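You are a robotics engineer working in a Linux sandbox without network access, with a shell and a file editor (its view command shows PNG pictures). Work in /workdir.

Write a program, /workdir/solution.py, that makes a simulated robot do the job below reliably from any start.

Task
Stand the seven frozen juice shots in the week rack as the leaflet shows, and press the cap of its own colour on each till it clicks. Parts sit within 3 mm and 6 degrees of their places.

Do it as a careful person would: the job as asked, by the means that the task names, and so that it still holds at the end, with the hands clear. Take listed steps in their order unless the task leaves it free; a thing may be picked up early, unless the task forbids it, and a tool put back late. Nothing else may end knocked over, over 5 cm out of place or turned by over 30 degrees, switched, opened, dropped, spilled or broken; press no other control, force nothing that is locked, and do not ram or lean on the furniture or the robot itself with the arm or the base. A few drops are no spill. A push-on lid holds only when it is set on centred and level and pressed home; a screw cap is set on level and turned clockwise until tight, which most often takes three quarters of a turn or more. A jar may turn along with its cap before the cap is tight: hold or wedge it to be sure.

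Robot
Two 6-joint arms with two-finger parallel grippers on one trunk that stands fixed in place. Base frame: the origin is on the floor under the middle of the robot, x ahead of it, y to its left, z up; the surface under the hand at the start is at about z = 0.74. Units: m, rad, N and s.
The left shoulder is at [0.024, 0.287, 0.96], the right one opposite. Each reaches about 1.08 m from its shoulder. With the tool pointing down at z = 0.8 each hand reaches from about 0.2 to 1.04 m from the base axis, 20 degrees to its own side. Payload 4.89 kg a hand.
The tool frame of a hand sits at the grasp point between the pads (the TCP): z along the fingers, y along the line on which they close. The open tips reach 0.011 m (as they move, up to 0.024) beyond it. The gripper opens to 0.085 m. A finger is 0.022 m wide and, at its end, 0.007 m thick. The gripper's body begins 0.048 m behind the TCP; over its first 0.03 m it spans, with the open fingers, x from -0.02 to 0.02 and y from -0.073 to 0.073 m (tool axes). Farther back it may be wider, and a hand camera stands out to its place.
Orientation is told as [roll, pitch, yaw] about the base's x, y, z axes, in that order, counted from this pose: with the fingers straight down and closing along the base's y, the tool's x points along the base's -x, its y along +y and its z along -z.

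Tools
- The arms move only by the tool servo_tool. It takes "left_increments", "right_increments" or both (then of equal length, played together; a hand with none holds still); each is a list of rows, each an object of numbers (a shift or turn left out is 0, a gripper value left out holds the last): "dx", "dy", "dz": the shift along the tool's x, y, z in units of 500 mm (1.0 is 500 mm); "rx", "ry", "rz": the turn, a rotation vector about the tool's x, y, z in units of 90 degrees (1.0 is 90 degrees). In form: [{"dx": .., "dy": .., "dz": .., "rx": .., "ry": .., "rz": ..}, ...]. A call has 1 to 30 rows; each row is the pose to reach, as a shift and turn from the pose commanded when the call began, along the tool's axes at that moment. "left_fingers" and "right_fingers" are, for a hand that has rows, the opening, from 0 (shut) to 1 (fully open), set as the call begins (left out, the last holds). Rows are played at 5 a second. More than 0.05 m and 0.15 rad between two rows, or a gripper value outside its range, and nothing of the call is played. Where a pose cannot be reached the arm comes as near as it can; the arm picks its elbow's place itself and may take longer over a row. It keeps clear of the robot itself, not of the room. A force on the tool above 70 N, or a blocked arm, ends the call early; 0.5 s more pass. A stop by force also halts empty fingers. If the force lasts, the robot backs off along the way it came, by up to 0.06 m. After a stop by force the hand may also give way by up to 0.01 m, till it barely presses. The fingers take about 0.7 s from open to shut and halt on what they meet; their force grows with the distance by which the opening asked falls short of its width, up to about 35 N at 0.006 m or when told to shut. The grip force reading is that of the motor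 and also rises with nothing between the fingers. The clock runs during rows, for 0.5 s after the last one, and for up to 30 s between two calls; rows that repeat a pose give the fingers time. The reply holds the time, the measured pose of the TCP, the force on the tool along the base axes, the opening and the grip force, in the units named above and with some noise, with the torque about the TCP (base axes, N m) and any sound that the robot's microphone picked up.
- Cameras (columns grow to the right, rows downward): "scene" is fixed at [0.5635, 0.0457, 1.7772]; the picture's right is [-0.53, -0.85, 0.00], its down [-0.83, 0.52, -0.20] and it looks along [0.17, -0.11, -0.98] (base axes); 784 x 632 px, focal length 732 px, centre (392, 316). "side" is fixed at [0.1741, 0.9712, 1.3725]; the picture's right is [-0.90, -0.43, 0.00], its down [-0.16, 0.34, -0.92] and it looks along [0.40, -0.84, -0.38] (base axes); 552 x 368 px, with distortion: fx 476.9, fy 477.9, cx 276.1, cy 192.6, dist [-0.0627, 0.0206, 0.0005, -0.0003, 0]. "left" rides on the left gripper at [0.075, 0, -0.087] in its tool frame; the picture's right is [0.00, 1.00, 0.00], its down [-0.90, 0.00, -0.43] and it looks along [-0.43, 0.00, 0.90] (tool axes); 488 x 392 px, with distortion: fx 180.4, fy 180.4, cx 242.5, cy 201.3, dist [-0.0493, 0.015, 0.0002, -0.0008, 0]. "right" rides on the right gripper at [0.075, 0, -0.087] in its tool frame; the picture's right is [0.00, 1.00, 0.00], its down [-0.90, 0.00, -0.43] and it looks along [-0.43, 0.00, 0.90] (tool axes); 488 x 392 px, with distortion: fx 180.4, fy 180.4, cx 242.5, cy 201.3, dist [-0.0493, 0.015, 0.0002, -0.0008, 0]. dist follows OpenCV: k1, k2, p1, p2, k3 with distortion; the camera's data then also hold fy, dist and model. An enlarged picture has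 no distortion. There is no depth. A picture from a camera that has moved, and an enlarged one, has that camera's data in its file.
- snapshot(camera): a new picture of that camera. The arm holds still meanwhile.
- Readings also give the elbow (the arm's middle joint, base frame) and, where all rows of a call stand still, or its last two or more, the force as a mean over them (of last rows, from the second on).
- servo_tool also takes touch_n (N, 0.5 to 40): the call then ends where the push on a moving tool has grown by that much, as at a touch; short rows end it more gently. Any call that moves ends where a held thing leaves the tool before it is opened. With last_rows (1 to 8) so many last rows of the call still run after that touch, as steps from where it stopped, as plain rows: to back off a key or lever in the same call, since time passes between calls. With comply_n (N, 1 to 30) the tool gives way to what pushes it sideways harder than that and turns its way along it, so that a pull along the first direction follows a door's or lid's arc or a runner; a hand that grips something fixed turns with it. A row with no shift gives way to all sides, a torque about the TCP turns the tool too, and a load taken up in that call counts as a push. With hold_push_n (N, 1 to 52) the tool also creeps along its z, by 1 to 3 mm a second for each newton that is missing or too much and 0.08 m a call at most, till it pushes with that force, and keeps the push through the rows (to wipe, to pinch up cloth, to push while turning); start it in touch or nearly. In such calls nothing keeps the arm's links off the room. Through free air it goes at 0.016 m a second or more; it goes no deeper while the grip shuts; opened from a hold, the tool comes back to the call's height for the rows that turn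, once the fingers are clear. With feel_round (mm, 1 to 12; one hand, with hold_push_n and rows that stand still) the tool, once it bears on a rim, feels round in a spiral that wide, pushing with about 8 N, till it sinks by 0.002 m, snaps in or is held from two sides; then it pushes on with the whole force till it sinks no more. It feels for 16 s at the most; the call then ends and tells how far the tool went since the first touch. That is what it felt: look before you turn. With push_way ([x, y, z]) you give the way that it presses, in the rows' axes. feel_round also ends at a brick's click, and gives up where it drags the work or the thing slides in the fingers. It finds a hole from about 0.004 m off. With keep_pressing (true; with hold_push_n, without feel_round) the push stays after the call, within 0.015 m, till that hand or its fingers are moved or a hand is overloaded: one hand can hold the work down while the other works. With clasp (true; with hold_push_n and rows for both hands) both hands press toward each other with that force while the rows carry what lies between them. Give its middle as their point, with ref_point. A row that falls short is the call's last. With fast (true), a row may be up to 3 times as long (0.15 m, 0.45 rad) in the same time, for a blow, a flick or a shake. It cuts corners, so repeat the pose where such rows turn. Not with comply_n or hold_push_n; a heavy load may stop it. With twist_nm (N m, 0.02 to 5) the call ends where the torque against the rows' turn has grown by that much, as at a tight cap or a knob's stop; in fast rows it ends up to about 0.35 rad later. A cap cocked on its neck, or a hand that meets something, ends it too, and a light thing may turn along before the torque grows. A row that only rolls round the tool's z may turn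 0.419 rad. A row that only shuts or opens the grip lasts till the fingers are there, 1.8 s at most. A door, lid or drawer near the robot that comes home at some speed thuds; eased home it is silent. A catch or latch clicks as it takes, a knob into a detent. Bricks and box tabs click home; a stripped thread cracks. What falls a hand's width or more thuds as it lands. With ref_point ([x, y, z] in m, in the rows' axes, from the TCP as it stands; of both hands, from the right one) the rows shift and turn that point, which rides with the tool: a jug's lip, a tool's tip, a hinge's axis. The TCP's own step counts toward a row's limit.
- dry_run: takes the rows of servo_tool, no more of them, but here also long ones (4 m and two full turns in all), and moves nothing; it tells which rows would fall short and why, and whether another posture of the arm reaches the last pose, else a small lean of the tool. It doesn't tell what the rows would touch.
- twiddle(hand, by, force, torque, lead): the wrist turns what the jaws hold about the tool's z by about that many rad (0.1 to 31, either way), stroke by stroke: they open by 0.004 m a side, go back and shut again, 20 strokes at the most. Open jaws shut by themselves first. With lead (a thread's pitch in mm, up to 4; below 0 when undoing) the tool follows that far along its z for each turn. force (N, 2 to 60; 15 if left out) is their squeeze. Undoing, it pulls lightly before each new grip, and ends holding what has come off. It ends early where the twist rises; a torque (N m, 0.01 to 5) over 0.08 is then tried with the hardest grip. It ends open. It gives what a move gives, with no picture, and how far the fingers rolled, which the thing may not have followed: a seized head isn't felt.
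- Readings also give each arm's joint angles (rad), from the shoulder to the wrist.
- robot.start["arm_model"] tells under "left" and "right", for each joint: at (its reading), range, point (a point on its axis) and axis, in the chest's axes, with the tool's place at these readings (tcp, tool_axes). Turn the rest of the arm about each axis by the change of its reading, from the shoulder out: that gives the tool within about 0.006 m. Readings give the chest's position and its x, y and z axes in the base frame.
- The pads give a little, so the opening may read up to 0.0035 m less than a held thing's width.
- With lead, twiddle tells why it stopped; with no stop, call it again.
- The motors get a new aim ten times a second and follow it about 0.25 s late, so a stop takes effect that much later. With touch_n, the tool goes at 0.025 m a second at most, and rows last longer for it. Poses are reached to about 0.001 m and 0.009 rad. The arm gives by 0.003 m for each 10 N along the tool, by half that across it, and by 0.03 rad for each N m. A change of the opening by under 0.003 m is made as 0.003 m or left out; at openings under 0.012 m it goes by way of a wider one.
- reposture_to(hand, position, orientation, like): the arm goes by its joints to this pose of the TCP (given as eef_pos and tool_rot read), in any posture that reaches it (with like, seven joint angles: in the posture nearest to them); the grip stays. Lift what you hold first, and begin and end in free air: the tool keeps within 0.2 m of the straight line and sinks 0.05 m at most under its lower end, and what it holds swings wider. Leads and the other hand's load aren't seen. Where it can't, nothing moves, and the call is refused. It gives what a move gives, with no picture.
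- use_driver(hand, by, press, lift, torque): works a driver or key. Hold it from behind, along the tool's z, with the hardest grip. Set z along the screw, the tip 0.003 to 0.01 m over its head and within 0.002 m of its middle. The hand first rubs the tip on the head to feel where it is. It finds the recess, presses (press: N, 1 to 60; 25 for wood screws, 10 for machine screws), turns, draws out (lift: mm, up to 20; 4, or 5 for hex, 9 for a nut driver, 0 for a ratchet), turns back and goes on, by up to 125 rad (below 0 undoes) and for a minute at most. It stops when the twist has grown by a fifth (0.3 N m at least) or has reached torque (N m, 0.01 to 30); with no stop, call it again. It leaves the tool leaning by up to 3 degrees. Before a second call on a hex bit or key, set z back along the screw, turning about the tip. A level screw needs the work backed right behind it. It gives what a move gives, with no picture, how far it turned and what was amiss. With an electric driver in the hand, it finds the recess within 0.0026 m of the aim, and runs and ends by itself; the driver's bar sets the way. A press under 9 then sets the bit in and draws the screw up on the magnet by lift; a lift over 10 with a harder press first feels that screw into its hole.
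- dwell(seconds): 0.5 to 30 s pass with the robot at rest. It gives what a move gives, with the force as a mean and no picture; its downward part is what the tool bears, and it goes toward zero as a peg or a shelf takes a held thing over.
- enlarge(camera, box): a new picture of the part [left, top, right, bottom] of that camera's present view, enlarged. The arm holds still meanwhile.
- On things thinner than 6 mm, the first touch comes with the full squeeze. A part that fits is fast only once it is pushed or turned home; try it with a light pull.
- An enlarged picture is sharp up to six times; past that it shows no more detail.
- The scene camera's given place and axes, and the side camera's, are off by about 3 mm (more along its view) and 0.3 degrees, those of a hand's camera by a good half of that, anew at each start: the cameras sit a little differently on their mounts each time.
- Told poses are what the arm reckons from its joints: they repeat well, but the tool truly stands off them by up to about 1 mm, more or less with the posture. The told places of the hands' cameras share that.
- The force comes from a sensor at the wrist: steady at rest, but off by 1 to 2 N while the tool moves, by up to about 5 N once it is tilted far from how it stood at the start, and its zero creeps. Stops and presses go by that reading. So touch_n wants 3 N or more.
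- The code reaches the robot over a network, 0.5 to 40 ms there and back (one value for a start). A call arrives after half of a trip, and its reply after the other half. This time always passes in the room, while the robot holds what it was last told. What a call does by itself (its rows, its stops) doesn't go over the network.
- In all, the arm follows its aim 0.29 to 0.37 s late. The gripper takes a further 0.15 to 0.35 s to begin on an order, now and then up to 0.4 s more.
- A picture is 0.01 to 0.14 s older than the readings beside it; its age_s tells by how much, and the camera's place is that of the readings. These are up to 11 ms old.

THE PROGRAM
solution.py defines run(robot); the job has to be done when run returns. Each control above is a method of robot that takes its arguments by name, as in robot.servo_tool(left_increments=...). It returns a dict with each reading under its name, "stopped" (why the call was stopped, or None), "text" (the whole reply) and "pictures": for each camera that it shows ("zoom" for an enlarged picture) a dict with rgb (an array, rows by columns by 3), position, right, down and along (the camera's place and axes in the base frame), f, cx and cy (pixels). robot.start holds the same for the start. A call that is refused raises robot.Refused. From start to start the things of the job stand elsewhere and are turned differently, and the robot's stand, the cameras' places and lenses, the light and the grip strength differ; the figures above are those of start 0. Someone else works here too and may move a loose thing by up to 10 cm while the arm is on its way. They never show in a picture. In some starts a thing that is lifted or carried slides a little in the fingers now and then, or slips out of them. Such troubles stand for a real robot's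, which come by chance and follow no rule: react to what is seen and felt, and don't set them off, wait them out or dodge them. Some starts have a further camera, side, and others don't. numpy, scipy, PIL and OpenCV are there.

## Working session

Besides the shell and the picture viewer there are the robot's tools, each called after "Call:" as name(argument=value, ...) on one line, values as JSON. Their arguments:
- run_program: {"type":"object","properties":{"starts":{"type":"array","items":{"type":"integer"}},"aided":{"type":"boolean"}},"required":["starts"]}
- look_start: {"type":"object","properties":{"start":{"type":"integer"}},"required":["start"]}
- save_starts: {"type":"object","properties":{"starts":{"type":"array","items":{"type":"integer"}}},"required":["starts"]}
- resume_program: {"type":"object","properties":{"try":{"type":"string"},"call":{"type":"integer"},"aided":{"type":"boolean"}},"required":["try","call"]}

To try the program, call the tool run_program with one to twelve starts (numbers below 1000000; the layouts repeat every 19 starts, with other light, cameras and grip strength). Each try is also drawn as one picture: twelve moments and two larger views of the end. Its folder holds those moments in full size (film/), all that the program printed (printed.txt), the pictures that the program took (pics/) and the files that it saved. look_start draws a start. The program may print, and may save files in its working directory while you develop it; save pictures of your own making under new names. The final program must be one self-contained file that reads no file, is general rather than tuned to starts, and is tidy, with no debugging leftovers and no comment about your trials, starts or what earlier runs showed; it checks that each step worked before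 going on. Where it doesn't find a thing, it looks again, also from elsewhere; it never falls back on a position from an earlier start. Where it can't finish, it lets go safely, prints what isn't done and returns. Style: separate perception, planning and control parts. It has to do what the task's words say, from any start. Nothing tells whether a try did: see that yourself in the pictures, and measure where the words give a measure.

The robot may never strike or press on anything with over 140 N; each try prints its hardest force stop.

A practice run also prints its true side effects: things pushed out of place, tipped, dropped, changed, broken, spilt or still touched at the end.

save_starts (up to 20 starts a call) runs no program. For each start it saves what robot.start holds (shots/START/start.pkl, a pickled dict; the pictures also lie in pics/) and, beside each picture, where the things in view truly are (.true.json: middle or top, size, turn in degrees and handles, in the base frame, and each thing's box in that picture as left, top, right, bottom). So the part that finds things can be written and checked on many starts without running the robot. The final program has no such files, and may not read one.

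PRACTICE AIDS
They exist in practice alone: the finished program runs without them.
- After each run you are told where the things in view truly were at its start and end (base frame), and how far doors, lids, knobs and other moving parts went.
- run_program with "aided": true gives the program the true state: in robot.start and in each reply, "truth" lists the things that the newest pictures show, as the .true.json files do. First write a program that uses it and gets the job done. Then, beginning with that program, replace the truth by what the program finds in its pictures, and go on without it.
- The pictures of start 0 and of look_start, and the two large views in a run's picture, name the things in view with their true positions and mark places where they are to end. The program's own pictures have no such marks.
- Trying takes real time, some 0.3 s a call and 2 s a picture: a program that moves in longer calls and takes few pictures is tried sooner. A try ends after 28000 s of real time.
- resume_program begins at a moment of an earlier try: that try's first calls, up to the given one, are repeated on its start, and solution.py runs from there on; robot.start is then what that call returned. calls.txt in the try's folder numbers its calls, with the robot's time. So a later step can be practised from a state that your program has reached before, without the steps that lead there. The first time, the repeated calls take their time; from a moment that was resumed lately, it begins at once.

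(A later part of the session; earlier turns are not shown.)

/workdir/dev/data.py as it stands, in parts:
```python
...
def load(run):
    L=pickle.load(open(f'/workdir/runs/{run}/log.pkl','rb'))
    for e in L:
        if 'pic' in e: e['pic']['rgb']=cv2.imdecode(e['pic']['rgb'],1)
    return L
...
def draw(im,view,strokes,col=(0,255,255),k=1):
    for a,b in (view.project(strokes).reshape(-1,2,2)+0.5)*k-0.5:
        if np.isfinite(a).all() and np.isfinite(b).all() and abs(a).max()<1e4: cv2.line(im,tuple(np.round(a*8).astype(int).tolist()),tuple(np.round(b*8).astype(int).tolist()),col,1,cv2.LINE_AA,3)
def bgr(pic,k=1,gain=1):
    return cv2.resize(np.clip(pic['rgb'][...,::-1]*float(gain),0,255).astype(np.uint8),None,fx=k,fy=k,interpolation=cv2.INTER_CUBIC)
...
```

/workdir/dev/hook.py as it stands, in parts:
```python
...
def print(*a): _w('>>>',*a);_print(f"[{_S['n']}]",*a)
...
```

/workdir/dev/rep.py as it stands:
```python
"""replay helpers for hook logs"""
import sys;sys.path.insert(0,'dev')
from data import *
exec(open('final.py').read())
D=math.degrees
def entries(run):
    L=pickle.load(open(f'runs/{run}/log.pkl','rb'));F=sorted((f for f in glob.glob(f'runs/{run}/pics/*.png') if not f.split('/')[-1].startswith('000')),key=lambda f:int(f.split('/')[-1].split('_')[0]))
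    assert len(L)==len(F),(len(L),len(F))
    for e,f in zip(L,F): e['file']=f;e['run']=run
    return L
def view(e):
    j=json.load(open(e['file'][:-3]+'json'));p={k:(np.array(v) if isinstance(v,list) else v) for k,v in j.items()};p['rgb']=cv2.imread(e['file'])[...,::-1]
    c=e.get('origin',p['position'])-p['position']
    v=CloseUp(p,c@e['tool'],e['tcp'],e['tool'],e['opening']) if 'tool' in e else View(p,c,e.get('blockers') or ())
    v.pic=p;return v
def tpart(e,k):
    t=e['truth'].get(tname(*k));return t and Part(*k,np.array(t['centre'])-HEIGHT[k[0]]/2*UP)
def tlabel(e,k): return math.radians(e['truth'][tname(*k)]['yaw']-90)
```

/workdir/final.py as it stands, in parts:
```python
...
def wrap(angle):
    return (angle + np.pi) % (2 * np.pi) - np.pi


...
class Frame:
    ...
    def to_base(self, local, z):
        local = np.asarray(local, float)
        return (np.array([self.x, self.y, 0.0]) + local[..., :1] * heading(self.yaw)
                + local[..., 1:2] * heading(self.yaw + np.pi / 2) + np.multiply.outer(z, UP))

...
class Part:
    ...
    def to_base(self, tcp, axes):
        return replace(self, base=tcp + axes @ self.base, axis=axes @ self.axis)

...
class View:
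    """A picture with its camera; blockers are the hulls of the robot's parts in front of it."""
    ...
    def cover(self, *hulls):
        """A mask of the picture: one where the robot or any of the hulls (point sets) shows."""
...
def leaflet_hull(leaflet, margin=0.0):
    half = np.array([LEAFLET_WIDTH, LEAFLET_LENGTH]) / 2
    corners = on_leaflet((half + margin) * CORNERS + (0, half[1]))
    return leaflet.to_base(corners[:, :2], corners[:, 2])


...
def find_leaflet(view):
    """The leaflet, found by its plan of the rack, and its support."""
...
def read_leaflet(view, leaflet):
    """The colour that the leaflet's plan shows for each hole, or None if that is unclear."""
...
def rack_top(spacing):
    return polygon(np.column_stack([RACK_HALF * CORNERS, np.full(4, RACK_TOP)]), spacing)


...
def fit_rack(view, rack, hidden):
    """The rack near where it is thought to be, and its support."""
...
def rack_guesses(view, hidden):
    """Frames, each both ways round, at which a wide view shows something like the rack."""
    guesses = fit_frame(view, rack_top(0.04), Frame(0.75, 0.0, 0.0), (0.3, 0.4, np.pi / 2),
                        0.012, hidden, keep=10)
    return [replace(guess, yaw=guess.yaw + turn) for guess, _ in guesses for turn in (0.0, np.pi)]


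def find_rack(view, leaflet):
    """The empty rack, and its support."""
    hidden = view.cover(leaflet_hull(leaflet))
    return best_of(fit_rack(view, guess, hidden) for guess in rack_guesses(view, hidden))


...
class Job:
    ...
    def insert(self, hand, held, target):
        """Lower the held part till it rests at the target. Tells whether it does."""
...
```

Call:
run_program(starts=[620,621,622,623,624,625,626,730,741,752,763,774])

```text
start 620: the program ran to its end; ended at 822 s after 379 calls; force stops 0; side effects: none; picture: runs/028_start620/film.png
truly, at the start (base frame, m): week rack middle [0.836, -0.017, 0.755], turned -92.0 degrees; ginger shot bottle middle [0.587, 0.176, 0.781], turned 56.0 degrees; kale shot bottle middle [0.684, 0.136, 0.781], turned 16.0 degrees; beet shot bottle middle [0.843, 0.144, 0.781], turned 175.0 degrees; carrot shot bottle middle [0.553, 0.043, 0.781], turned -62.0 degrees; coconut shot bottle middle [0.608, -0.03, 0.781], turned -83.0 degrees; berry shot bottle middle [0.631, 0.309, 0.781], turned 108.0 degrees; melon shot bottle middle [0.774, 0.18, 0.781], turned 114.0 degrees; yellow bottle cap middle [0.835, -0.315, 0.748], turned -62.0 degrees; green bottle cap middle [0.653, -0.114, 0.748], turned -30.0 degrees; purple bottle cap middle [0.711, 0.221, 0.748], turned -25.0 degrees; orange bottle cap middle [0.949, -0.278, 0.748], turned -175.0 degrees; white bottle cap middle [0.694, 0.073, 0.748], turned -86.0 degrees; red bottle cap middle [0.732, -0.314, 0.748], turned 131.0 degrees; pink bottle cap middle [0.881, -0.195, 0.748], turned 41.0 degrees; hopper middle [0.715, 0.44, 0.766], turned -90.0 degrees
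truly, at the end (base frame, m): week rack middle [0.836, -0.017, 0.755], turned -92.0 degrees; ginger shot bottle middle [0.875, 0.072, 0.789], turned -91.0 degrees; kale shot bottle middle [0.873, 0.012, 0.789], turned -91.0 degrees; beet shot bottle middle [0.871, -0.047, 0.789], turned -92.0 degrees; carrot shot bottle middle [0.868, -0.108, 0.789], turned -92.0 degrees; coconut shot bottle middle [0.815, 0.045, 0.789], turned -92.0 degrees; berry shot bottle middle [0.813, -0.016, 0.789], turned -93.0 degrees; melon shot bottle middle [0.811, -0.076, 0.789], turned -88.0 degrees; yellow bottle cap middle [0.875, 0.072, 0.825], turned -61.0 degrees; green bottle cap middle [0.873, 0.012, 0.825], turned -29.0 degrees; purple bottle cap middle [0.871, -0.047, 0.825], turned -12.0 degrees; orange bottle cap middle [0.868, -0.108, 0.825], turned -175.0 degrees; white bottle cap middle [0.815, 0.045, 0.825], turned -85.0 degrees; red bottle cap middle [0.813, -0.016, 0.825], turned 131.0 degrees; pink bottle cap middle [0.811, -0.076, 0.825], turned 41.0 degrees; hopper middle [0.715, 0.44, 0.766], turned -90.0 degrees
yellow bottle: it slipped out of the fingers
purple cap: it is not where it should be
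All seven shots stand in the rack with their caps on.

start 621: the program ran to its end; ended at 3844 s after 1568 calls; force stops 0; side effects: none; picture: runs/028_start621/film.png
truly, at the start (base frame, m): week rack middle [0.788, -0.029, 0.755], turned -83.0 degrees; ginger shot bottle middle [0.596, 0.074, 0.781], turned 29.0 degrees; kale shot bottle middle [0.656, -0.053, 0.781], turned 53.0 degrees; beet shot bottle middle [0.88, 0.234, 0.781], turned -172.0 degrees; carrot shot bottle middle [0.49, 0.04, 0.781], turned -128.0 degrees; coconut shot bottle middle [0.574, -0.085, 0.781], turned -106.0 degrees; berry shot bottle middle [0.598, 0.19, 0.781], turned 104.0 degrees; melon shot bottle middle [0.659, 0.147, 0.781], turned -76.0 degrees; yellow bottle cap middle [0.932, -0.291, 0.748], turned -175.0 degrees; green bottle cap middle [0.672, 0.021, 0.748], turned -88.0 degrees; purple bottle cap middle [0.834, -0.365, 0.748], turned -2.0 degrees; orange bottle cap middle [0.614, -0.163, 0.748], turned -178.0 degrees; white bottle cap middle [0.589, -0.27, 0.748], turned -34.0 degrees; red bottle cap middle [0.799, -0.25, 0.748], turned -37.0 degrees; pink bottle cap middle [0.753, -0.379, 0.748], turned 106.0 degrees; hopper middle [0.665, 0.44, 0.766], turned -90.0 degrees
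truly, at the end (base frame, m): week rack middle [0.788, -0.029, 0.755], turned -83.0 degrees; ginger shot bottle middle [0.681, -0.239, 0.781], turned 89.0 degrees; kale shot bottle middle [0.761, 0.202, 0.781], turned 90.0 degrees; beet shot bottle middle [0.562, 0.061, 0.781], turned 89.0 degrees; carrot shot bottle middle [0.481, -0.019, 0.781], turned 90.0 degrees; coconut shot bottle middle [0.601, -0.058, 0.781], turned 87.0 degrees; berry shot bottle middle [0.661, 0.24, 0.781], turned 90.0 degrees; melon shot bottle middle [0.621, 0.141, 0.781], turned 87.0 degrees; yellow bottle cap middle [0.932, -0.291, 0.748], turned -175.0 degrees; green bottle cap middle [0.672, 0.021, 0.748], turned -88.0 degrees; purple bottle cap middle [0.834, -0.365, 0.748], turned -2.0 degrees; orange bottle cap middle [0.614, -0.163, 0.748], turned -178.0 degrees; white bottle cap middle [0.589, -0.27, 0.748], turned -34.0 degrees; red bottle cap middle [0.799, -0.25, 0.748], turned -37.0 degrees; pink bottle cap middle [0.753, -0.379, 0.748], turned 106.0 degrees; hopper middle [0.665, 0.44, 0.766], turned -90.0 degrees
rack: no hand can get a look at it
Not in place: yellow bottle, green bottle, purple bottle, orange bottle, white bottle, red bottle, pink bottle, yellow cap, green cap, purple cap, orange cap, white cap, red cap, pink cap.

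start 622: the program ran to its end; ended at 675 s after 332 calls; force stops 0; side effects: none; picture: runs/028_start622/film.png
truly, at the start (base frame, m): week rack middle [0.757, -0.045, 0.755], turned -96.0 degrees; ginger shot bottle middle [0.57, 0.268, 0.781], turned -142.0 degrees; kale shot bottle middle [0.74, 0.185, 0.781], turned 156.0 degrees; beet shot bottle middle [0.582, 0.33, 0.781], turned 163.0 degrees; carrot shot bottle middle [0.807, 0.193, 0.781], turned -100.0 degrees; coconut shot bottle middle [0.58, 0.101, 0.781], turned 152.0 degrees; berry shot bottle middle [0.602, 0.175, 0.781], turned -74.0 degrees; melon shot bottle middle [0.633, 0.028, 0.781], turned 108.0 degrees; yellow bottle cap middle [0.783, -0.314, 0.748], turned 172.0 degrees; green bottle cap middle [0.539, -0.097, 0.748], turned -59.0 degrees; purple bottle cap middle [0.771, -0.227, 0.748], turned 10.0 degrees; orange bottle cap middle [0.642, -0.234, 0.748], turned 154.0 degrees; white bottle cap middle [0.478, -0.154, 0.748], turned -90.0 degrees; red bottle cap middle [0.626, -0.045, 0.748], turned -153.0 degrees; pink bottle cap middle [0.687, -0.338, 0.748], turned -87.0 degrees; pulp cup middle [0.74, 0.368, 0.793], turned -90.0 degrees
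truly, at the end (base frame, m): week rack middle [0.758, -0.045, 0.755], turned -96.0 degrees; ginger shot bottle middle [0.802, 0.042, 0.789], turned -95.0 degrees; kale shot bottle middle [0.797, -0.019, 0.789], turned -96.0 degrees; beet shot bottle middle [0.79, -0.079, 0.789], turned -97.0 degrees; carrot shot bottle middle [0.783, -0.137, 0.789], turned -99.0 degrees; coconut shot bottle middle [0.741, 0.017, 0.789], turned -95.0 degrees; berry shot bottle middle [0.733, -0.041, 0.789], turned -95.0 degrees; melon shot bottle middle [0.729, -0.102, 0.789], turned -96.0 degrees; yellow bottle cap middle [0.802, 0.042, 0.825], turned 172.0 degrees; green bottle cap middle [0.797, -0.019, 0.825], turned -59.0 degrees; purple bottle cap middle [0.79, -0.079, 0.825], turned 10.0 degrees; orange bottle cap middle [0.783, -0.137, 0.825], turned 154.0 degrees; white bottle cap middle [0.741, 0.017, 0.825], turned -90.0 degrees; red bottle cap middle [0.733, -0.041, 0.825], turned -153.0 degrees; pink bottle cap middle [0.729, -0.102, 0.825], turned -86.0 degrees; hopper middle [0.615, 0.44, 0.766], turned -90.0 degrees
All seven shots stand in the rack with their caps on.

start 623: the program ran to its end; ended at 802 s after 371 calls; force stops 0; side effects: none; picture: runs/028_start623/film.png
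truly, at the start (base frame, m): week rack middle [0.716, -0.107, 0.755], turned 92.0 degrees; ginger shot bottle middle [0.688, 0.127, 0.781], turned 86.0 degrees; kale shot bottle middle [0.575, 0.011, 0.781], turned -124.0 degrees; beet shot bottle middle [0.705, 0.214, 0.781], turned -133.0 degrees; carrot shot bottle middle [0.58, -0.076, 0.781], turned 130.0 degrees; coconut shot bottle middle [0.515, 0.14, 0.781], turned -3.0 degrees; berry shot bottle middle [0.884, 0.225, 0.781], turned -135.0 degrees; melon shot bottle middle [0.635, 0.213, 0.781], turned -55.0 degrees; yellow bottle cap middle [0.692, -0.296, 0.748], turned -139.0 degrees; green bottle cap middle [0.445, -0.272, 0.748], turned 146.0 degrees; purple bottle cap middle [0.516, -0.223, 0.748], turned 113.0 degrees; orange bottle cap middle [0.635, -0.436, 0.748], turned -4.0 degrees; white bottle cap middle [0.548, -0.152, 0.748], turned 63.0 degrees; red bottle cap middle [0.504, -0.082, 0.748], turned -171.0 degrees; pink bottle cap middle [0.603, -0.313, 0.748], turned 25.0 degrees; pulp cup middle [0.69, 0.318, 0.793], turned -90.0 degrees
truly, at the end (base frame, m): week rack middle [0.717, -0.107, 0.755], turned 92.0 degrees; ginger shot bottle middle [0.685, -0.198, 0.789], turned 93.0 degrees; kale shot bottle middle [0.683, -0.138, 0.789], turned 92.0 degrees; beet shot bottle middle [0.681, -0.078, 0.789], turned 92.0 degrees; carrot shot bottle middle [0.68, -0.018, 0.789], turned 91.0 degrees; coconut shot bottle middle [0.743, -0.166, 0.789], turned 90.0 degrees; berry shot bottle middle [0.742, -0.106, 0.789], turned 92.0 degrees; melon shot bottle middle [0.739, -0.046, 0.789], turned 92.0 degrees; yellow bottle cap middle [0.685, -0.198, 0.825], turned -139.0 degrees; green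 bottle cap middle [0.683, -0.138, 0.825], turned 146.0 degrees; purple bottle cap middle [0.681, -0.078, 0.825], turned 113.0 degrees; orange bottle cap middle [0.68, -0.018, 0.825], turned 81.0 degrees; white bottle cap middle [0.743, -0.166, 0.825], turned 63.0 degrees; red bottle cap middle [0.742, -0.106, 0.825], turned -172.0 degrees; pink bottle cap middle [0.739, -0.046, 0.825], turned 25.0 degrees; hopper middle [0.565, 0.39, 0.766], turned -90.0 degrees
All seven shots stand in the rack with their caps on.

start 624: the program ran to its end; ended at 829 s after 376 calls; force stops 0; side effects: none; picture: runs/028_start624/film.png
truly, at the start (base frame, m): week rack middle [0.832, -0.016, 0.755], turned -92.0 degrees; ginger shot bottle middle [0.638, 0.039, 0.781], turned 73.0 degrees; kale shot bottle middle [0.49, 0.187, 0.781], turned 101.0 degrees; beet shot bottle middle [0.777, 0.145, 0.781], turned 94.0 degrees; carrot shot bottle middle [0.557, 0.035, 0.781], turned -26.0 degrees; coconut shot bottle middle [0.846, 0.207, 0.781], turned 105.0 degrees; berry shot bottle middle [0.947, 0.248, 0.781], turned -49.0 degrees; melon shot bottle middle [0.631, 0.182, 0.781], turned 158.0 degrees; yellow bottle cap middle [0.857, -0.183, 0.748], turned 29.0 degrees; green bottle cap middle [0.68, -0.229, 0.748], turned 48.0 degrees; purple bottle cap middle [0.599, -0.329, 0.748], turned 28.0 degrees; orange bottle cap middle [0.665, -0.133, 0.748], turned -159.0 degrees; white bottle cap middle [0.611, -0.213, 0.748], turned 13.0 degrees; red bottle cap middle [0.733, -0.085, 0.748], turned -89.0 degrees; pink bottle cap middle [0.783, -0.188, 0.748], turned -160.0 degrees; pulp cup middle [0.79, 0.368, 0.793], turned -90.0 degrees
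truly, at the end (base frame, m): week rack middle [0.832, -0.016, 0.755], turned -92.0 degrees; ginger shot bottle middle [0.869, 0.072, 0.789], turned -92.0 degrees; kale shot bottle middle [0.868, 0.014, 0.789], turned -93.0 degrees; beet shot bottle middle [0.866, -0.047, 0.789], turned -92.0 degrees; carrot shot bottle middle [0.864, -0.108, 0.789], turned -92.0 degrees; coconut shot bottle middle [0.81, 0.045, 0.789], turned -93.0 degrees; berry shot bottle middle [0.807, -0.016, 0.789], turned -92.0 degrees; melon shot bottle middle [0.807, -0.075, 0.789], turned -92.0 degrees; yellow bottle cap middle [0.869, 0.072, 0.825], turned 15.0 degrees; green bottle cap middle [0.868, 0.014, 0.825], turned 48.0 degrees; purple bottle cap middle [0.866, -0.047, 0.825], turned 28.0 degrees; orange bottle cap middle [0.864, -0.108, 0.825], turned -159.0 degrees; white bottle cap middle [0.81, 0.045, 0.825], turned 13.0 degrees; red bottle cap middle [0.807, -0.016, 0.825], turned -74.0 degrees; pink bottle cap middle [0.807, -0.075, 0.825], turned -169.0 degrees; hopper middle [0.665, 0.44, 0.766], turned -90.0 degrees
yellow bottle: it slipped out of the fingers
orange bottle: it slipped out of the fingers
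All seven shots stand in the rack with their caps on.

start 625: the program ran to its end; ended at 712 s after 363 calls; force stops 0; side effects: none; picture: runs/028_start625/film.png
truly, at the start (base frame, m): week rack middle [0.81, -0.02, 0.755], turned -90.0 degrees; ginger shot bottle middle [0.805, 0.214, 0.781], turned 93.0 degrees; kale shot bottle middle [0.839, -0.225, 0.781], turned 139.0 degrees; beet shot bottle middle [0.851, 0.155, 0.781], turned 6.0 degrees; carrot shot bottle middle [0.68, 0.207, 0.781], turned -93.0 degrees; coconut shot bottle middle [0.571, 0.047, 0.781], turned -64.0 degrees; berry shot bottle middle [0.718, 0.295, 0.781], turned 76.0 degrees; melon shot bottle middle [0.635, 0.082, 0.781], turned 74.0 degrees; yellow bottle cap middle [0.668, -0.004, 0.748], turned -143.0 degrees; green bottle cap middle [0.601, -0.06, 0.748], turned -161.0 degrees; purple bottle cap middle [0.792, -0.325, 0.748], turned 23.0 degrees; orange bottle cap middle [0.717, -0.194, 0.748], turned -22.0 degrees; white bottle cap middle [0.706, -0.128, 0.748], turned 52.0 degrees; red bottle cap middle [0.698, 0.074, 0.748], turned 71.0 degrees; pink bottle cap middle [0.618, -0.276, 0.748], turned -37.0 degrees; hopper middle [0.665, 0.44, 0.766], turned -90.0 degrees
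truly, at the end (base frame, m): week rack middle [0.81, -0.02, 0.755], turned -90.0 degrees; ginger shot bottle middle [0.844, 0.07, 0.789], turned -90.0 degrees; kale shot bottle middle [0.844, 0.011, 0.789], turned -90.0 degrees; beet shot bottle middle [0.845, -0.051, 0.789], turned -90.0 degrees; carrot shot bottle middle [0.844, -0.11, 0.789], turned -90.0 degrees; coconut shot bottle middle [0.786, 0.04, 0.789], turned -89.0 degrees; berry shot bottle middle [0.785, -0.02, 0.789], turned -89.0 degrees; melon shot bottle middle [0.787, -0.08, 0.789], turned -91.0 degrees; yellow bottle cap middle [0.844, 0.07, 0.825], turned -143.0 degrees; green bottle cap middle [0.844, 0.011, 0.825], turned -161.0 degrees; purple bottle cap middle [0.845, -0.051, 0.825], turned 23.0 degrees; orange bottle cap middle [0.844, -0.11, 0.825], turned -28.0 degrees; white bottle cap middle [0.786, 0.04, 0.825], turned 55.0 degrees; red bottle cap middle [0.785, -0.02, 0.825], turned 70.0 degrees; pink bottle cap middle [0.787, -0.08, 0.825], turned -36.0 degrees; hopper middle [0.665, 0.44, 0.766], turned -90.0 degrees
All seven shots stand in the rack with their caps on.

start 626: the program ran to its end; ended at 1127 s after 530 calls; force stops 0; side effects: none; picture: runs/028_start626/film.png
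truly, at the start (base frame, m): week rack middle [0.783, -0.02, 0.755], turned -93.0 degrees; ginger shot bottle middle [0.45, 0.055, 0.781], turned -12.0 degrees; kale shot bottle middle [0.617, -0.25, 0.781], turned 17.0 degrees; beet shot bottle middle [0.937, 0.244, 0.781], turned 104.0 degrees; carrot shot bottle middle [0.689, 0.274, 0.781], turned -96.0 degrees; coconut shot bottle middle [0.576, 0.159, 0.781], turned 89.0 degrees; berry shot bottle middle [0.797, 0.201, 0.781], turned 165.0 degrees; melon shot bottle middle [0.587, 0.29, 0.781], turned 125.0 degrees; yellow bottle cap middle [0.725, -0.354, 0.748], turned -141.0 degrees; green bottle cap middle [0.688, -0.202, 0.748], turned 38.0 degrees; purple bottle cap middle [0.612, 0.044, 0.748], turned 19.0 degrees; orange bottle cap middle [0.501, -0.017, 0.748], turned -175.0 degrees; white bottle cap middle [0.501, -0.216, 0.748], turned 0.0 degrees; red bottle cap middle [0.665, -0.073, 0.748], turned 167.0 degrees; pink bottle cap middle [0.763, -0.246, 0.748], turned -77.0 degrees; pulp cup middle [0.74, 0.368, 0.793], turned -90.0 degrees
truly, at the end (base frame, m): week rack middle [0.783, -0.02, 0.755], turned -93.0 degrees; ginger shot bottle middle [0.822, 0.067, 0.789], turned -94.0 degrees; kale shot bottle middle [0.821, 0.009, 0.789], turned -94.0 degrees; beet shot bottle middle [0.817, -0.052, 0.789], turned -96.0 degrees; carrot shot bottle middle [0.814, -0.112, 0.789], turned -96.0 degrees; coconut shot bottle middle [0.763, 0.042, 0.789], turned -93.0 degrees; berry shot bottle middle [0.759, -0.019, 0.789], turned -92.0 degrees; melon shot bottle middle [0.757, -0.078, 0.789], turned -91.0 degrees; yellow bottle cap middle [0.822, 0.067, 0.825], turned -126.0 degrees; green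 bottle cap middle [0.821, 0.009, 0.825], turned 38.0 degrees; purple bottle cap middle [0.817, -0.052, 0.825], turned 26.0 degrees; orange bottle cap middle [0.814, -0.112, 0.825], turned -176.0 degrees; white bottle cap middle [0.763, 0.042, 0.825], turned 1.0 degrees; red bottle cap middle [0.759, -0.019, 0.825], turned 167.0 degrees; pink bottle cap middle [0.757, -0.078, 0.825], turned -78.0 degrees; hopper middle [0.615, 0.44, 0.766], turned -90.0 degrees
yellow bottle: it slipped out of the fingers
yellow bottle: it slipped out of the fingers
yellow bottle: it slipped out of the fingers
purple cap: it is not where it should be
pink bottle: it slipped out of the fingers
All seven shots stand in the rack with their caps on.

start 730: the program ran to its end; ended at 695 s after 331 calls; force stops 0; side effects: none; picture: runs/028_start730/film.png
truly, at the start (base frame, m): week rack middle [0.782, -0.108, 0.755], turned -87.0 degrees; ginger shot bottle middle [0.92, 0.231, 0.781], turned -154.0 degrees; kale shot bottle middle [0.705, 0.07, 0.781], turned 4.0 degrees; beet shot bottle middle [0.512, 0.029, 0.781], turned 142.0 degrees; carrot shot bottle middle [0.779, 0.223, 0.781], turned -107.0 degrees; coconut shot bottle middle [0.667, -0.202, 0.781], turned 142.0 degrees; berry shot bottle middle [0.476, 0.182, 0.781], turned 47.0 degrees; melon shot bottle middle [0.618, 0.062, 0.781], turned 151.0 degrees; yellow bottle cap middle [0.446, -0.147, 0.748], turned 144.0 degrees; green bottle cap middle [0.898, -0.34, 0.748], turned -169.0 degrees; purple bottle cap middle [0.649, -0.372, 0.748], turned 59.0 degrees; orange bottle cap middle [0.669, -0.319, 0.748], turned 100.0 degrees; white bottle cap middle [0.57, -0.129, 0.748],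 turned 86.0 degrees; red bottle cap middle [0.53, -0.238, 0.748], turned 149.0 degrees; pink bottle cap middle [0.65, -0.12, 0.748], turned -120.0 degrees; hopper middle [0.615, 0.39, 0.766], turned -90.0 degrees
truly, at the end (base frame, m): week rack middle [0.782, -0.108, 0.755], turned -87.0 degrees; ginger shot bottle middle [0.813, -0.015, 0.789], turned -87.0 degrees; kale shot bottle middle [0.816, -0.077, 0.789], turned -86.0 degrees; beet shot bottle middle [0.818, -0.136, 0.789], turned -87.0 degrees; carrot shot bottle middle [0.821, -0.195, 0.789], turned -87.0 degrees; coconut shot bottle middle [0.755, -0.049, 0.789], turned -89.0 degrees; berry shot bottle middle [0.759, -0.11, 0.789], turned -86.0 degrees; melon shot bottle middle [0.761, -0.169, 0.789], turned -88.0 degrees; yellow bottle cap middle [0.813, -0.015, 0.825], turned 144.0 degrees; green bottle cap middle [0.816, -0.077, 0.825], turned -94.0 degrees; purple bottle cap middle [0.818, -0.136, 0.825], turned 59.0 degrees; orange bottle cap middle [0.821, -0.195, 0.825], turned 100.0 degrees; white bottle cap middle [0.755, -0.049, 0.825], turned 86.0 degrees; red bottle cap middle [0.759, -0.11, 0.825], turned 149.0 degrees; pink bottle cap middle [0.761, -0.169, 0.825], turned -120.0 degrees; hopper middle [0.615, 0.39, 0.766], turned -90.0 degrees
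All seven shots stand in the rack with their caps on.

start 741: the program ran to its end; ended at 717 s after 348 calls; force stops 0; side effects: none; picture: runs/028_start741/film.png
truly, at the start (base frame, m): week rack middle [0.853, -0.083, 0.755], turned -86.0 degrees; ginger shot bottle middle [0.871, 0.202, 0.781], turned -126.0 degrees; kale shot bottle middle [0.556, 0.098, 0.781], turned -90.0 degrees; beet shot bottle middle [0.809, 0.238, 0.781], turned 179.0 degrees; carrot shot bottle middle [0.697, -0.068, 0.781], turned 145.0 degrees; coconut shot bottle middle [0.744, 0.137, 0.781], turned 68.0 degrees; berry shot bottle middle [0.666, -0.004, 0.781], turned -162.0 degrees; melon shot bottle middle [0.918, 0.114, 0.781], turned -171.0 degrees; yellow bottle cap middle [0.819, -0.267, 0.748], turned 35.0 degrees; green bottle cap middle [0.612, -0.176, 0.748], turned 57.0 degrees; purple bottle cap middle [0.733, -0.259, 0.748], turned -4.0 degrees; orange bottle cap middle [0.898, -0.272, 0.748], turned -6.0 degrees; white bottle cap middle [0.538, -0.17, 0.748], turned 129.0 degrees; red bottle cap middle [0.871, -0.327, 0.748], turned -95.0 degrees; pink bottle cap middle [0.733, -0.163, 0.748], turned -74.0 degrees; pulp cup middle [0.84, 0.318, 0.793], turned -90.0 degrees
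truly, at the end (base frame, m): week rack middle [0.854, -0.082, 0.755], turned -86.0 degrees; ginger shot bottle middle [0.884, 0.01, 0.789], turned -85.0 degrees; kale shot bottle middle [0.887, -0.05, 0.789], turned -85.0 degrees; beet shot bottle middle [0.891, -0.109, 0.789], turned -86.0 degrees; carrot shot bottle middle [0.895, -0.169, 0.789], turned -85.0 degrees; coconut shot bottle middle [0.826, -0.024, 0.789], turned -87.0 degrees; berry shot bottle middle [0.831, -0.084, 0.789], turned -87.0 degrees; melon shot bottle middle [0.834, -0.143, 0.789], turned -85.0 degrees; yellow bottle cap middle [0.884, 0.01, 0.825], turned 36.0 degrees; green bottle cap middle [0.887, -0.05, 0.825], turned 56.0 degrees; purple bottle cap middle [0.891, -0.109, 0.825], turned -5.0 degrees; orange bottle cap middle [0.895, -0.169, 0.825], turned -6.0 degrees; white bottle cap middle [0.826, -0.024, 0.825], turned 129.0 degrees; red bottle cap middle [0.831, -0.084, 0.825], turned -95.0 degrees; pink bottle cap middle [0.834, -0.143, 0.825], turned -75.0 degrees; hopper middle [0.715, 0.39, 0.766], turned -90.0 degrees
orange cap: it is not where it should be
All seven shots stand in the rack with their caps on.

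start 752: the program ran to its end; ended at 695 s after 340 calls; force stops 0; side effects: none; picture: runs/028_start752/film.png
truly, at the start (base frame, m): week rack middle [0.853, -0.021, 0.755], turned -96.0 degrees; ginger shot bottle middle [0.619, -0.047, 0.781], turned 57.0 degrees; kale shot bottle middle [0.974, 0.342, 0.781], turned 18.0 degrees; beet shot bottle middle [1.03, 0.24, 0.781], turned -20.0 degrees; carrot shot bottle middle [0.717, 0.039, 0.781], turned 124.0 degrees; coconut shot bottle middle [0.928, 0.249, 0.781], turned -152.0 degrees; berry shot bottle middle [0.653, 0.192, 0.781], turned 20.0 degrees; melon shot bottle middle [0.71, 0.18, 0.781], turned -91.0 degrees; yellow bottle cap middle [0.722, -0.223, 0.748], turned -159.0 degrees; green bottle cap middle [0.722, -0.096, 0.748], turned -79.0 degrees; purple bottle cap middle [0.697, -0.158, 0.748], turned -10.0 degrees; orange bottle cap middle [0.873, -0.206, 0.748], turned -80.0 degrees; white bottle cap middle [0.667, -0.233, 0.748], turned -50.0 degrees; red bottle cap middle [0.746, -0.282, 0.748], turned 157.0 degrees; pink bottle cap middle [0.955, -0.31, 0.748], turned -103.0 degrees; hopper middle [0.715, 0.44, 0.766], turned -90.0 degrees
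truly, at the end (base frame, m): week rack middle [0.853, -0.02, 0.755], turned -96.0 degrees; ginger shot bottle middle [0.897, 0.067, 0.789], turned -96.0 degrees; kale shot bottle middle [0.891, 0.007, 0.789], turned -96.0 degrees; beet shot bottle middle [0.885, -0.054, 0.789], turned -97.0 degrees; carrot shot bottle middle [0.877, -0.112, 0.789], turned -97.0 degrees; coconut shot bottle middle [0.836, 0.043, 0.789], turned -98.0 degrees; berry shot bottle middle [0.83, -0.016, 0.789], turned -97.0 degrees; melon shot bottle middle [0.823, -0.076, 0.789], turned -95.0 degrees; yellow bottle cap middle [0.897, 0.067, 0.825], turned -159.0 degrees; green bottle cap middle [0.891, 0.007, 0.825], turned -79.0 degrees; purple bottle cap middle [0.885, -0.054, 0.825], turned -9.0 degrees; orange bottle cap middle [0.877, -0.112, 0.825], turned -80.0 degrees; white bottle cap middle [0.836, 0.043, 0.825], turned -50.0 degrees; red bottle cap middle [0.83, -0.016, 0.825], turned 156.0 degrees; pink bottle cap middle [0.823, -0.076, 0.825], turned -103.0 degrees; hopper middle [0.715, 0.44, 0.766], turned -90.0 degrees
All seven shots stand in the rack with their caps on.

start 763: the program ran to its end; ended at 800 s after 399 calls; force stops 0; side effects: none; picture: runs/028_start763/film.png
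truly, at the start (base frame, m): week rack middle [0.868, -0.089, 0.755], turned -87.0 degrees; ginger shot bottle middle [0.718, -0.125, 0.781], turned 76.0 degrees; kale shot bottle middle [0.629, -0.153, 0.781], turned -110.0 degrees; beet shot bottle middle [0.612, 0.162, 0.781], turned 121.0 degrees; carrot shot bottle middle [0.789, 0.129, 0.781], turned 158.0 degrees; coconut shot bottle middle [0.87, 0.161, 0.781], turned 12.0 degrees; berry shot bottle middle [0.952, 0.209, 0.781], turned -67.0 degrees; melon shot bottle middle [0.576, -0.048, 0.781], turned -89.0 degrees; yellow bottle cap middle [0.73, -0.217, 0.748], turned 18.0 degrees; green bottle cap middle [0.744, -0.361, 0.748], turned 123.0 degrees; purple bottle cap middle [0.711, -0.069, 0.748], turned 6.0 degrees; orange bottle cap middle [0.939, -0.366, 0.748], turned 132.0 degrees; white bottle cap middle [0.732, -0.283, 0.748], turned 109.0 degrees; red bottle cap middle [0.841, -0.403, 0.748], turned 164.0 degrees; pink bottle cap middle [0.841, -0.283, 0.748], turned 13.0 degrees; hopper middle [0.715, 0.34, 0.766], turned -90.0 degrees
truly, at the end (base frame, m): week rack middle [0.869, -0.089, 0.755], turned -87.0 degrees; ginger shot bottle middle [0.899, 0.004, 0.789], turned -83.0 degrees; kale shot bottle middle [0.903, -0.057, 0.789], turned -87.0 degrees; beet shot bottle middle [0.906, -0.117, 0.789], turned -88.0 degrees; carrot shot bottle middle [0.909, -0.176, 0.789], turned -87.0 degrees; coconut shot bottle middle [0.843, -0.03, 0.789], turned -86.0 degrees; berry shot bottle middle [0.845, -0.089, 0.789], turned -87.0 degrees; melon shot bottle middle [0.848, -0.149, 0.789], turned -88.0 degrees; yellow bottle cap middle [0.899, 0.004, 0.825], turned 18.0 degrees; green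 bottle cap middle [0.903, -0.057, 0.825], turned 138.0 degrees; purple bottle cap middle [0.906, -0.117, 0.825], turned 5.0 degrees; orange bottle cap middle [0.909, -0.176, 0.825], turned 147.0 degrees; white bottle cap middle [0.843, -0.03, 0.825], turned 115.0 degrees; red bottle cap middle [0.845, -0.089, 0.825], turned -117.0 degrees; pink bottle cap middle [0.848, -0.149, 0.825], turned 13.0 degrees; spout stopper middle [0.695, 0.442, 0.752], turned -90.0 degrees
white bottle: it slipped out of the fingers
white cap: it is not where it should be
All seven shots stand in the rack with their caps on.

start 774: the program ran to its end; ended at 648 s after 333 calls; force stops 0; side effects: none; picture: runs/028_start774/film.png
truly, at the start (base frame, m): week rack middle [0.757, -0.045, 0.755], turned -96.0 degrees; ginger shot bottle middle [0.57, 0.268, 0.781], turned -142.0 degrees; kale shot bottle middle [0.74, 0.185, 0.781], turned 156.0 degrees; beet shot bottle middle [0.582, 0.33, 0.781], turned 163.0 degrees; carrot shot bottle middle [0.807, 0.193, 0.781], turned -100.0 degrees; coconut shot bottle middle [0.58, 0.101, 0.781], turned 152.0 degrees; berry shot bottle middle [0.602, 0.175, 0.781], turned -74.0 degrees; melon shot bottle middle [0.633, 0.028, 0.781], turned 108.0 degrees; yellow bottle cap middle [0.783, -0.314, 0.748], turned 172.0 degrees; green bottle cap middle [0.539, -0.097, 0.748], turned -59.0 degrees; purple bottle cap middle [0.771, -0.227, 0.748], turned 10.0 degrees; orange bottle cap middle [0.642, -0.234, 0.748], turned 154.0 degrees; white bottle cap middle [0.478, -0.154, 0.748], turned -90.0 degrees; red bottle cap middle [0.626, -0.045, 0.748], turned -153.0 degrees; pink bottle cap middle [0.687, -0.338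, 0.748], turned -87.0 degrees; hopper middle [0.615, 0.44, 0.766], turned -90.0 degrees
truly, at the end (base frame, m): week rack middle [0.758, -0.045, 0.755], turned -96.0 degrees; ginger shot bottle middle [0.801, 0.041, 0.789], turned -96.0 degrees; kale shot bottle middle [0.796, -0.019, 0.789], turned -97.0 degrees; beet shot bottle middle [0.789, -0.079, 0.789], turned -96.0 degrees; carrot shot bottle middle [0.782, -0.139, 0.789], turned -97.0 degrees; coconut shot bottle middle [0.74, 0.016, 0.789], turned -96.0 degrees; berry shot bottle middle [0.733, -0.043, 0.789], turned -96.0 degrees; melon shot bottle middle [0.728, -0.103, 0.789], turned -97.0 degrees; yellow bottle cap middle [0.801, 0.041, 0.825], turned 172.0 degrees; green bottle cap middle [0.796, -0.019, 0.825], turned -59.0 degrees; purple bottle cap middle [0.789, -0.079, 0.825], turned 10.0 degrees; orange bottle cap middle [0.782, -0.139, 0.825], turned 154.0 degrees; white bottle cap middle [0.74, 0.016, 0.825], turned -90.0 degrees; red bottle cap middle [0.733, -0.043, 0.825], turned -153.0 degrees; pink bottle cap middle [0.728, -0.103, 0.825], turned -87.0 degrees; hopper middle [0.615, 0.44, 0.766], turned -90.0 degrees
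All seven shots stand in the rack with their caps on.
```

View /workdir/runs/027_start612/film.png

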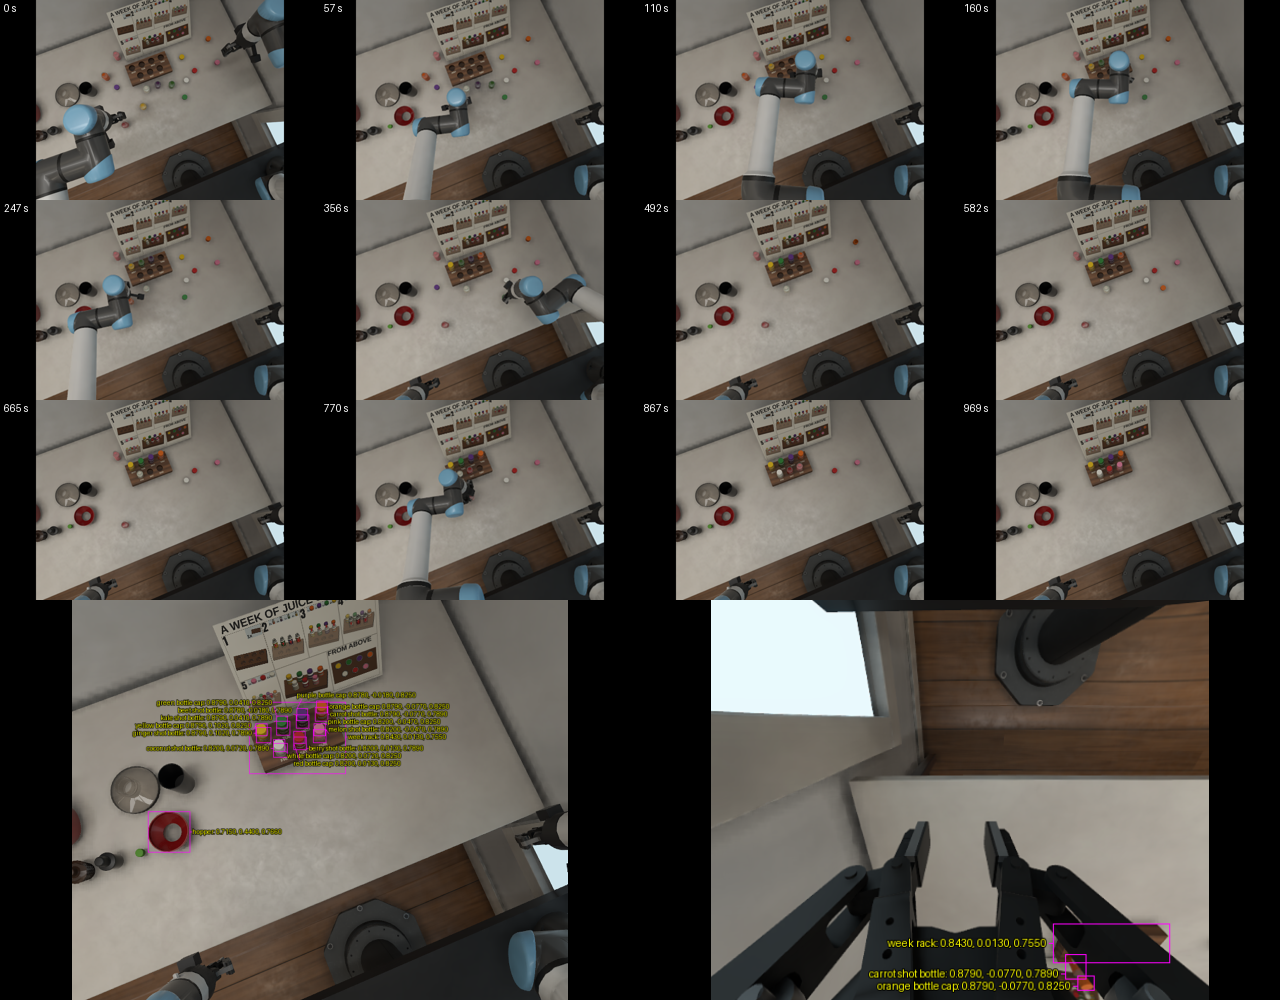

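```bash
cd /workdir && ls runs/028_start621/pics | grep png | head -12 && cat > dev/t72.py <<'E'
import sys;sys.path.insert(0,'dev')
from rep import *
def sview(f):
    j=json.load(open(f[:-3]+'json'));p={k:(np.array(v) if isinstance(v,list) else v) for k,v in j.items()};p['rgb']=cv2.imread(f)[...,::-1]
    v=View(p,np.zeros(3),());v.pic=p;return v
if __name__=='__main__':
    F=sorted(f for f in glob.glob(f'runs/{sys.argv[1]}/pics/*scene.png') if '/000_' not in f)
    v=sview(F[0]);print(F[0])
    L,ls=find_leaflet(v);print(L,ls,read_leaflet(v,L))
    hidden=v.cover(leaflet_hull(L))
    im=bgr(v.pic,2,1.3)
    for g in rack_guesses(v,hidden):
        r,s=fit_rack(v,g,hidden);print(round(r.x,3),round(r.y,3),round(D(wrap(r.yaw))),round(s,3))
    r,s=find_rack(v,L)
    top=rack_top(0.01);draw(im,v,r.to_base(top[...,:2],top[...,2]),k=2)
    cv2.imwrite('dev/o.png',im)
E
python3 dev/t72.py 028_start621; sed -n 590,690p final.py
```

```text
000_left.png
000_right.png
000_scene.png
000_side.png
002_zoom.png
005_zoom.png
006_scene.png
007_scene.png
010_zoom.png
012_zoom.png
016_zoom.png
027_scene.png
runs/028_start621/pics/006_scene.png
Frame(x=np.float64(0.898125), y=np.float64(-0.03300000000000001), yaw=np.float64(-1.5807963267948966)) 0.84721434 ['yellow', 'green', 'purple', 'orange', 'white', 'red', 'pink']
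0.78 -0.03 97 0.597
0.78 -0.031 -83 0.813
0.78 -0.031 -83 0.813
0.78 -0.03 97 0.597
0.855 -0.021 -82 0.498
0.847 -0.023 97 0.574
1.035 -0.112 -90 0.861
1.037 -0.112 90 0.857
1.049 -0.137 -91 0.651
1.035 -0.134 90 0.668
1.035 -0.134 90 0.666
1.049 -0.138 -90 0.65
1.036 -0.112 90 0.932
1.035 -0.112 -91 0.845
0.787 -0.09 -83 0.554
0.792 -0.059 97 0.55
0.713 0.404 -26 0.452
0.724 0.417 157 0.455
0.834 0.032 5 0.439
0.832 0.037 -173 0.447


def find_leaflet(view):
    """The leaflet, found by its plan of the rack, and its support."""
    corners, hidden = on_leaflet(PLAN_MIDDLE + PLAN_HALF * CORNERS), view.cover()
    guesses = fit_frame(view, polygon(corners, 0.025), Frame(1.0, 0.0, -np.pi / 2),
                        (0.25, 0.35, 0.35), 0.012, hidden, keep=10)
    dots = [arc(dot, *LEAFLET_AXES, PLAN_DOT_RADIUS, 0.0, 2 * np.pi, 8)
            for dot in on_leaflet(PLAN_DOTS)]
    strokes = np.concatenate([polygon(corners, 0.012), *dots])
    return best_of(fit_frame(view, strokes, guess, (0.016, 0.016, 0.08), 0.004, hidden)[0]
                   for guess, _ in guesses)


def read_leaflet(view, leaflet):
    """The colour that the leaflet's plan shows for each hole, or None if that is unclear."""
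    points = on_leaflet(PLAN_DOTS[:, None] + 0.003 * CORNERS)
    tones = view.tones(leaflet.to_base(points[..., :2], points[..., 2])).mean(1)
    tones += TONES["white"][1] - tones[tones.min(1).argmax()]
    misses = np.array([[colour_miss(tone, CAP, colour) for colour in TONES] for tone in tones])
    holes, colours = optimize.linear_sum_assignment(misses)
    return [list(TONES)[i] for i in colours] if misses[holes, colours].max() < 0.3 else None


def rack_top(spacing):
    return polygon(np.column_stack([RACK_HALF * CORNERS, np.full(4, RACK_TOP)]), spacing)


def rim(middle, count):
    return arc(middle, *np.eye(3)[:2], HOLE_RADIUS, 0.0, 2 * np.pi, count)


def fit_rack(view, rack, hidden):
    """The rack near where it is thought to be, and its support."""
    pixel = view.pixel_size(rack.to_base((0, 0), RACK_TOP))
    spacing = np.clip(12 * pixel, 0.006, 0.012)
    top = rack_top(spacing)
    outward = np.cross(top[:, 1] - top[:, 0], UP)[:, :2]
    facing = ((rack.to_local(view.origin) - top[:, 0, :2]) * outward).sum(1) > 0
    rims = [rim(np.append(hole, RACK_TOP), round(0.14 / spacing)) for hole in HOLES]
    strokes = np.concatenate([top, top[facing] - (RACK_TOP - TABLE) * UP, *rims])
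    middles = strokes.mean(1)
    shown = view.sample(hidden, rack.to_base(middles[:, :2], middles[:, 2]), outside=1.0) < 0.5
    if shown.sum() < 20:
        return rack, 0.0
    return fit_frame(view, strokes[shown], rack, (0.016, 0.016, 0.064),
                     np.clip(4 * pixel, 0.002, 0.004), hidden)[0]


def rack_guesses(view, hidden):
    """Frames, each both ways round, at which a wide view shows something like the rack."""
    guesses = fit_frame(view, rack_top(0.04), Frame(0.75, 0.0, 0.0), (0.3, 0.4, np.pi / 2),
                        0.012, hidden, keep=10)
    return [replace(guess, yaw=guess.yaw + turn) for guess, _ in guesses for turn in (0.0, np.pi)]


def find_rack(view, leaflet):
    """The empty rack, and its support."""
    hidden = view.cover(leaflet_hull(leaflet))
    return best_of(fit_rack(view, guess, hidden) for guess in rack_guesses(view, hidden))


def fit_hole(view, middle, hidden):
    """The middle of a hole, close to where it is thought to be, and its rim's support."""
    xy, support = fit(view, lambda xy: rim(xy @ np.eye(2, 3) + RACK_TOP * UP, 32), middle[:2],
                      (0.006, 0.006), 0.001, hidden, finest=0.0001)[0]
    return np.append(xy, middle[2]), support


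# ---- Bottles and caps ----------------------------------------------------------------

def apart_in(view, part, other):
    """How far the other part lies from the camera's line of sight to a part."""
    return np.linalg.norm(np.cross(other.middle - view.origin, unit(part.middle - view.origin)))


def sight_parts(view, hidden):
    """Places in a wide view that may hold a part: for each, the likeliest bottle and cap."""
    sightings, things = [], view.off_table * (1 - hidden)
    for kind in (CAP, BOTTLE):
        for xy, support in fit(view, standing(kind, view, TABLE, 1), *SEARCH_AREA, 0.004, hidden,
                               keep=200, finest=0.0005):
            if support < 0.4:
                break
            part = Part(kind, None, np.append(xy, TABLE))
            table, plain = table_tone(view, part)
            tone, uneven = part_tone(view, part, table)
            rays = np.stack([part.ring(radius, HEIGHT[kind] / 2)
                             for radius in np.arange(0.04, 0.1, 0.002)])
            enclosed = view.sample(things, rays, outside=1.0).max(0).mean()
            merit = (support - 0.4 * (1 - plain) - max(enclosed - 0.7, 0.0)
                     - (3 * uneven if kind == CAP else 0.0))
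            sightings.append((merit, part, tone))
    sites = []
    for merit, part, tone in sorted(sightings, key=lambda sighting: -sighting[0]):
        for first, site in sites:
            if apart_in(view, part, first) < 0.024:
                site.setdefault(part.kind, (merit, part, tone))
                break
        else:
            sites.append((part, {part.kind: (merit, part, tone)}))
```

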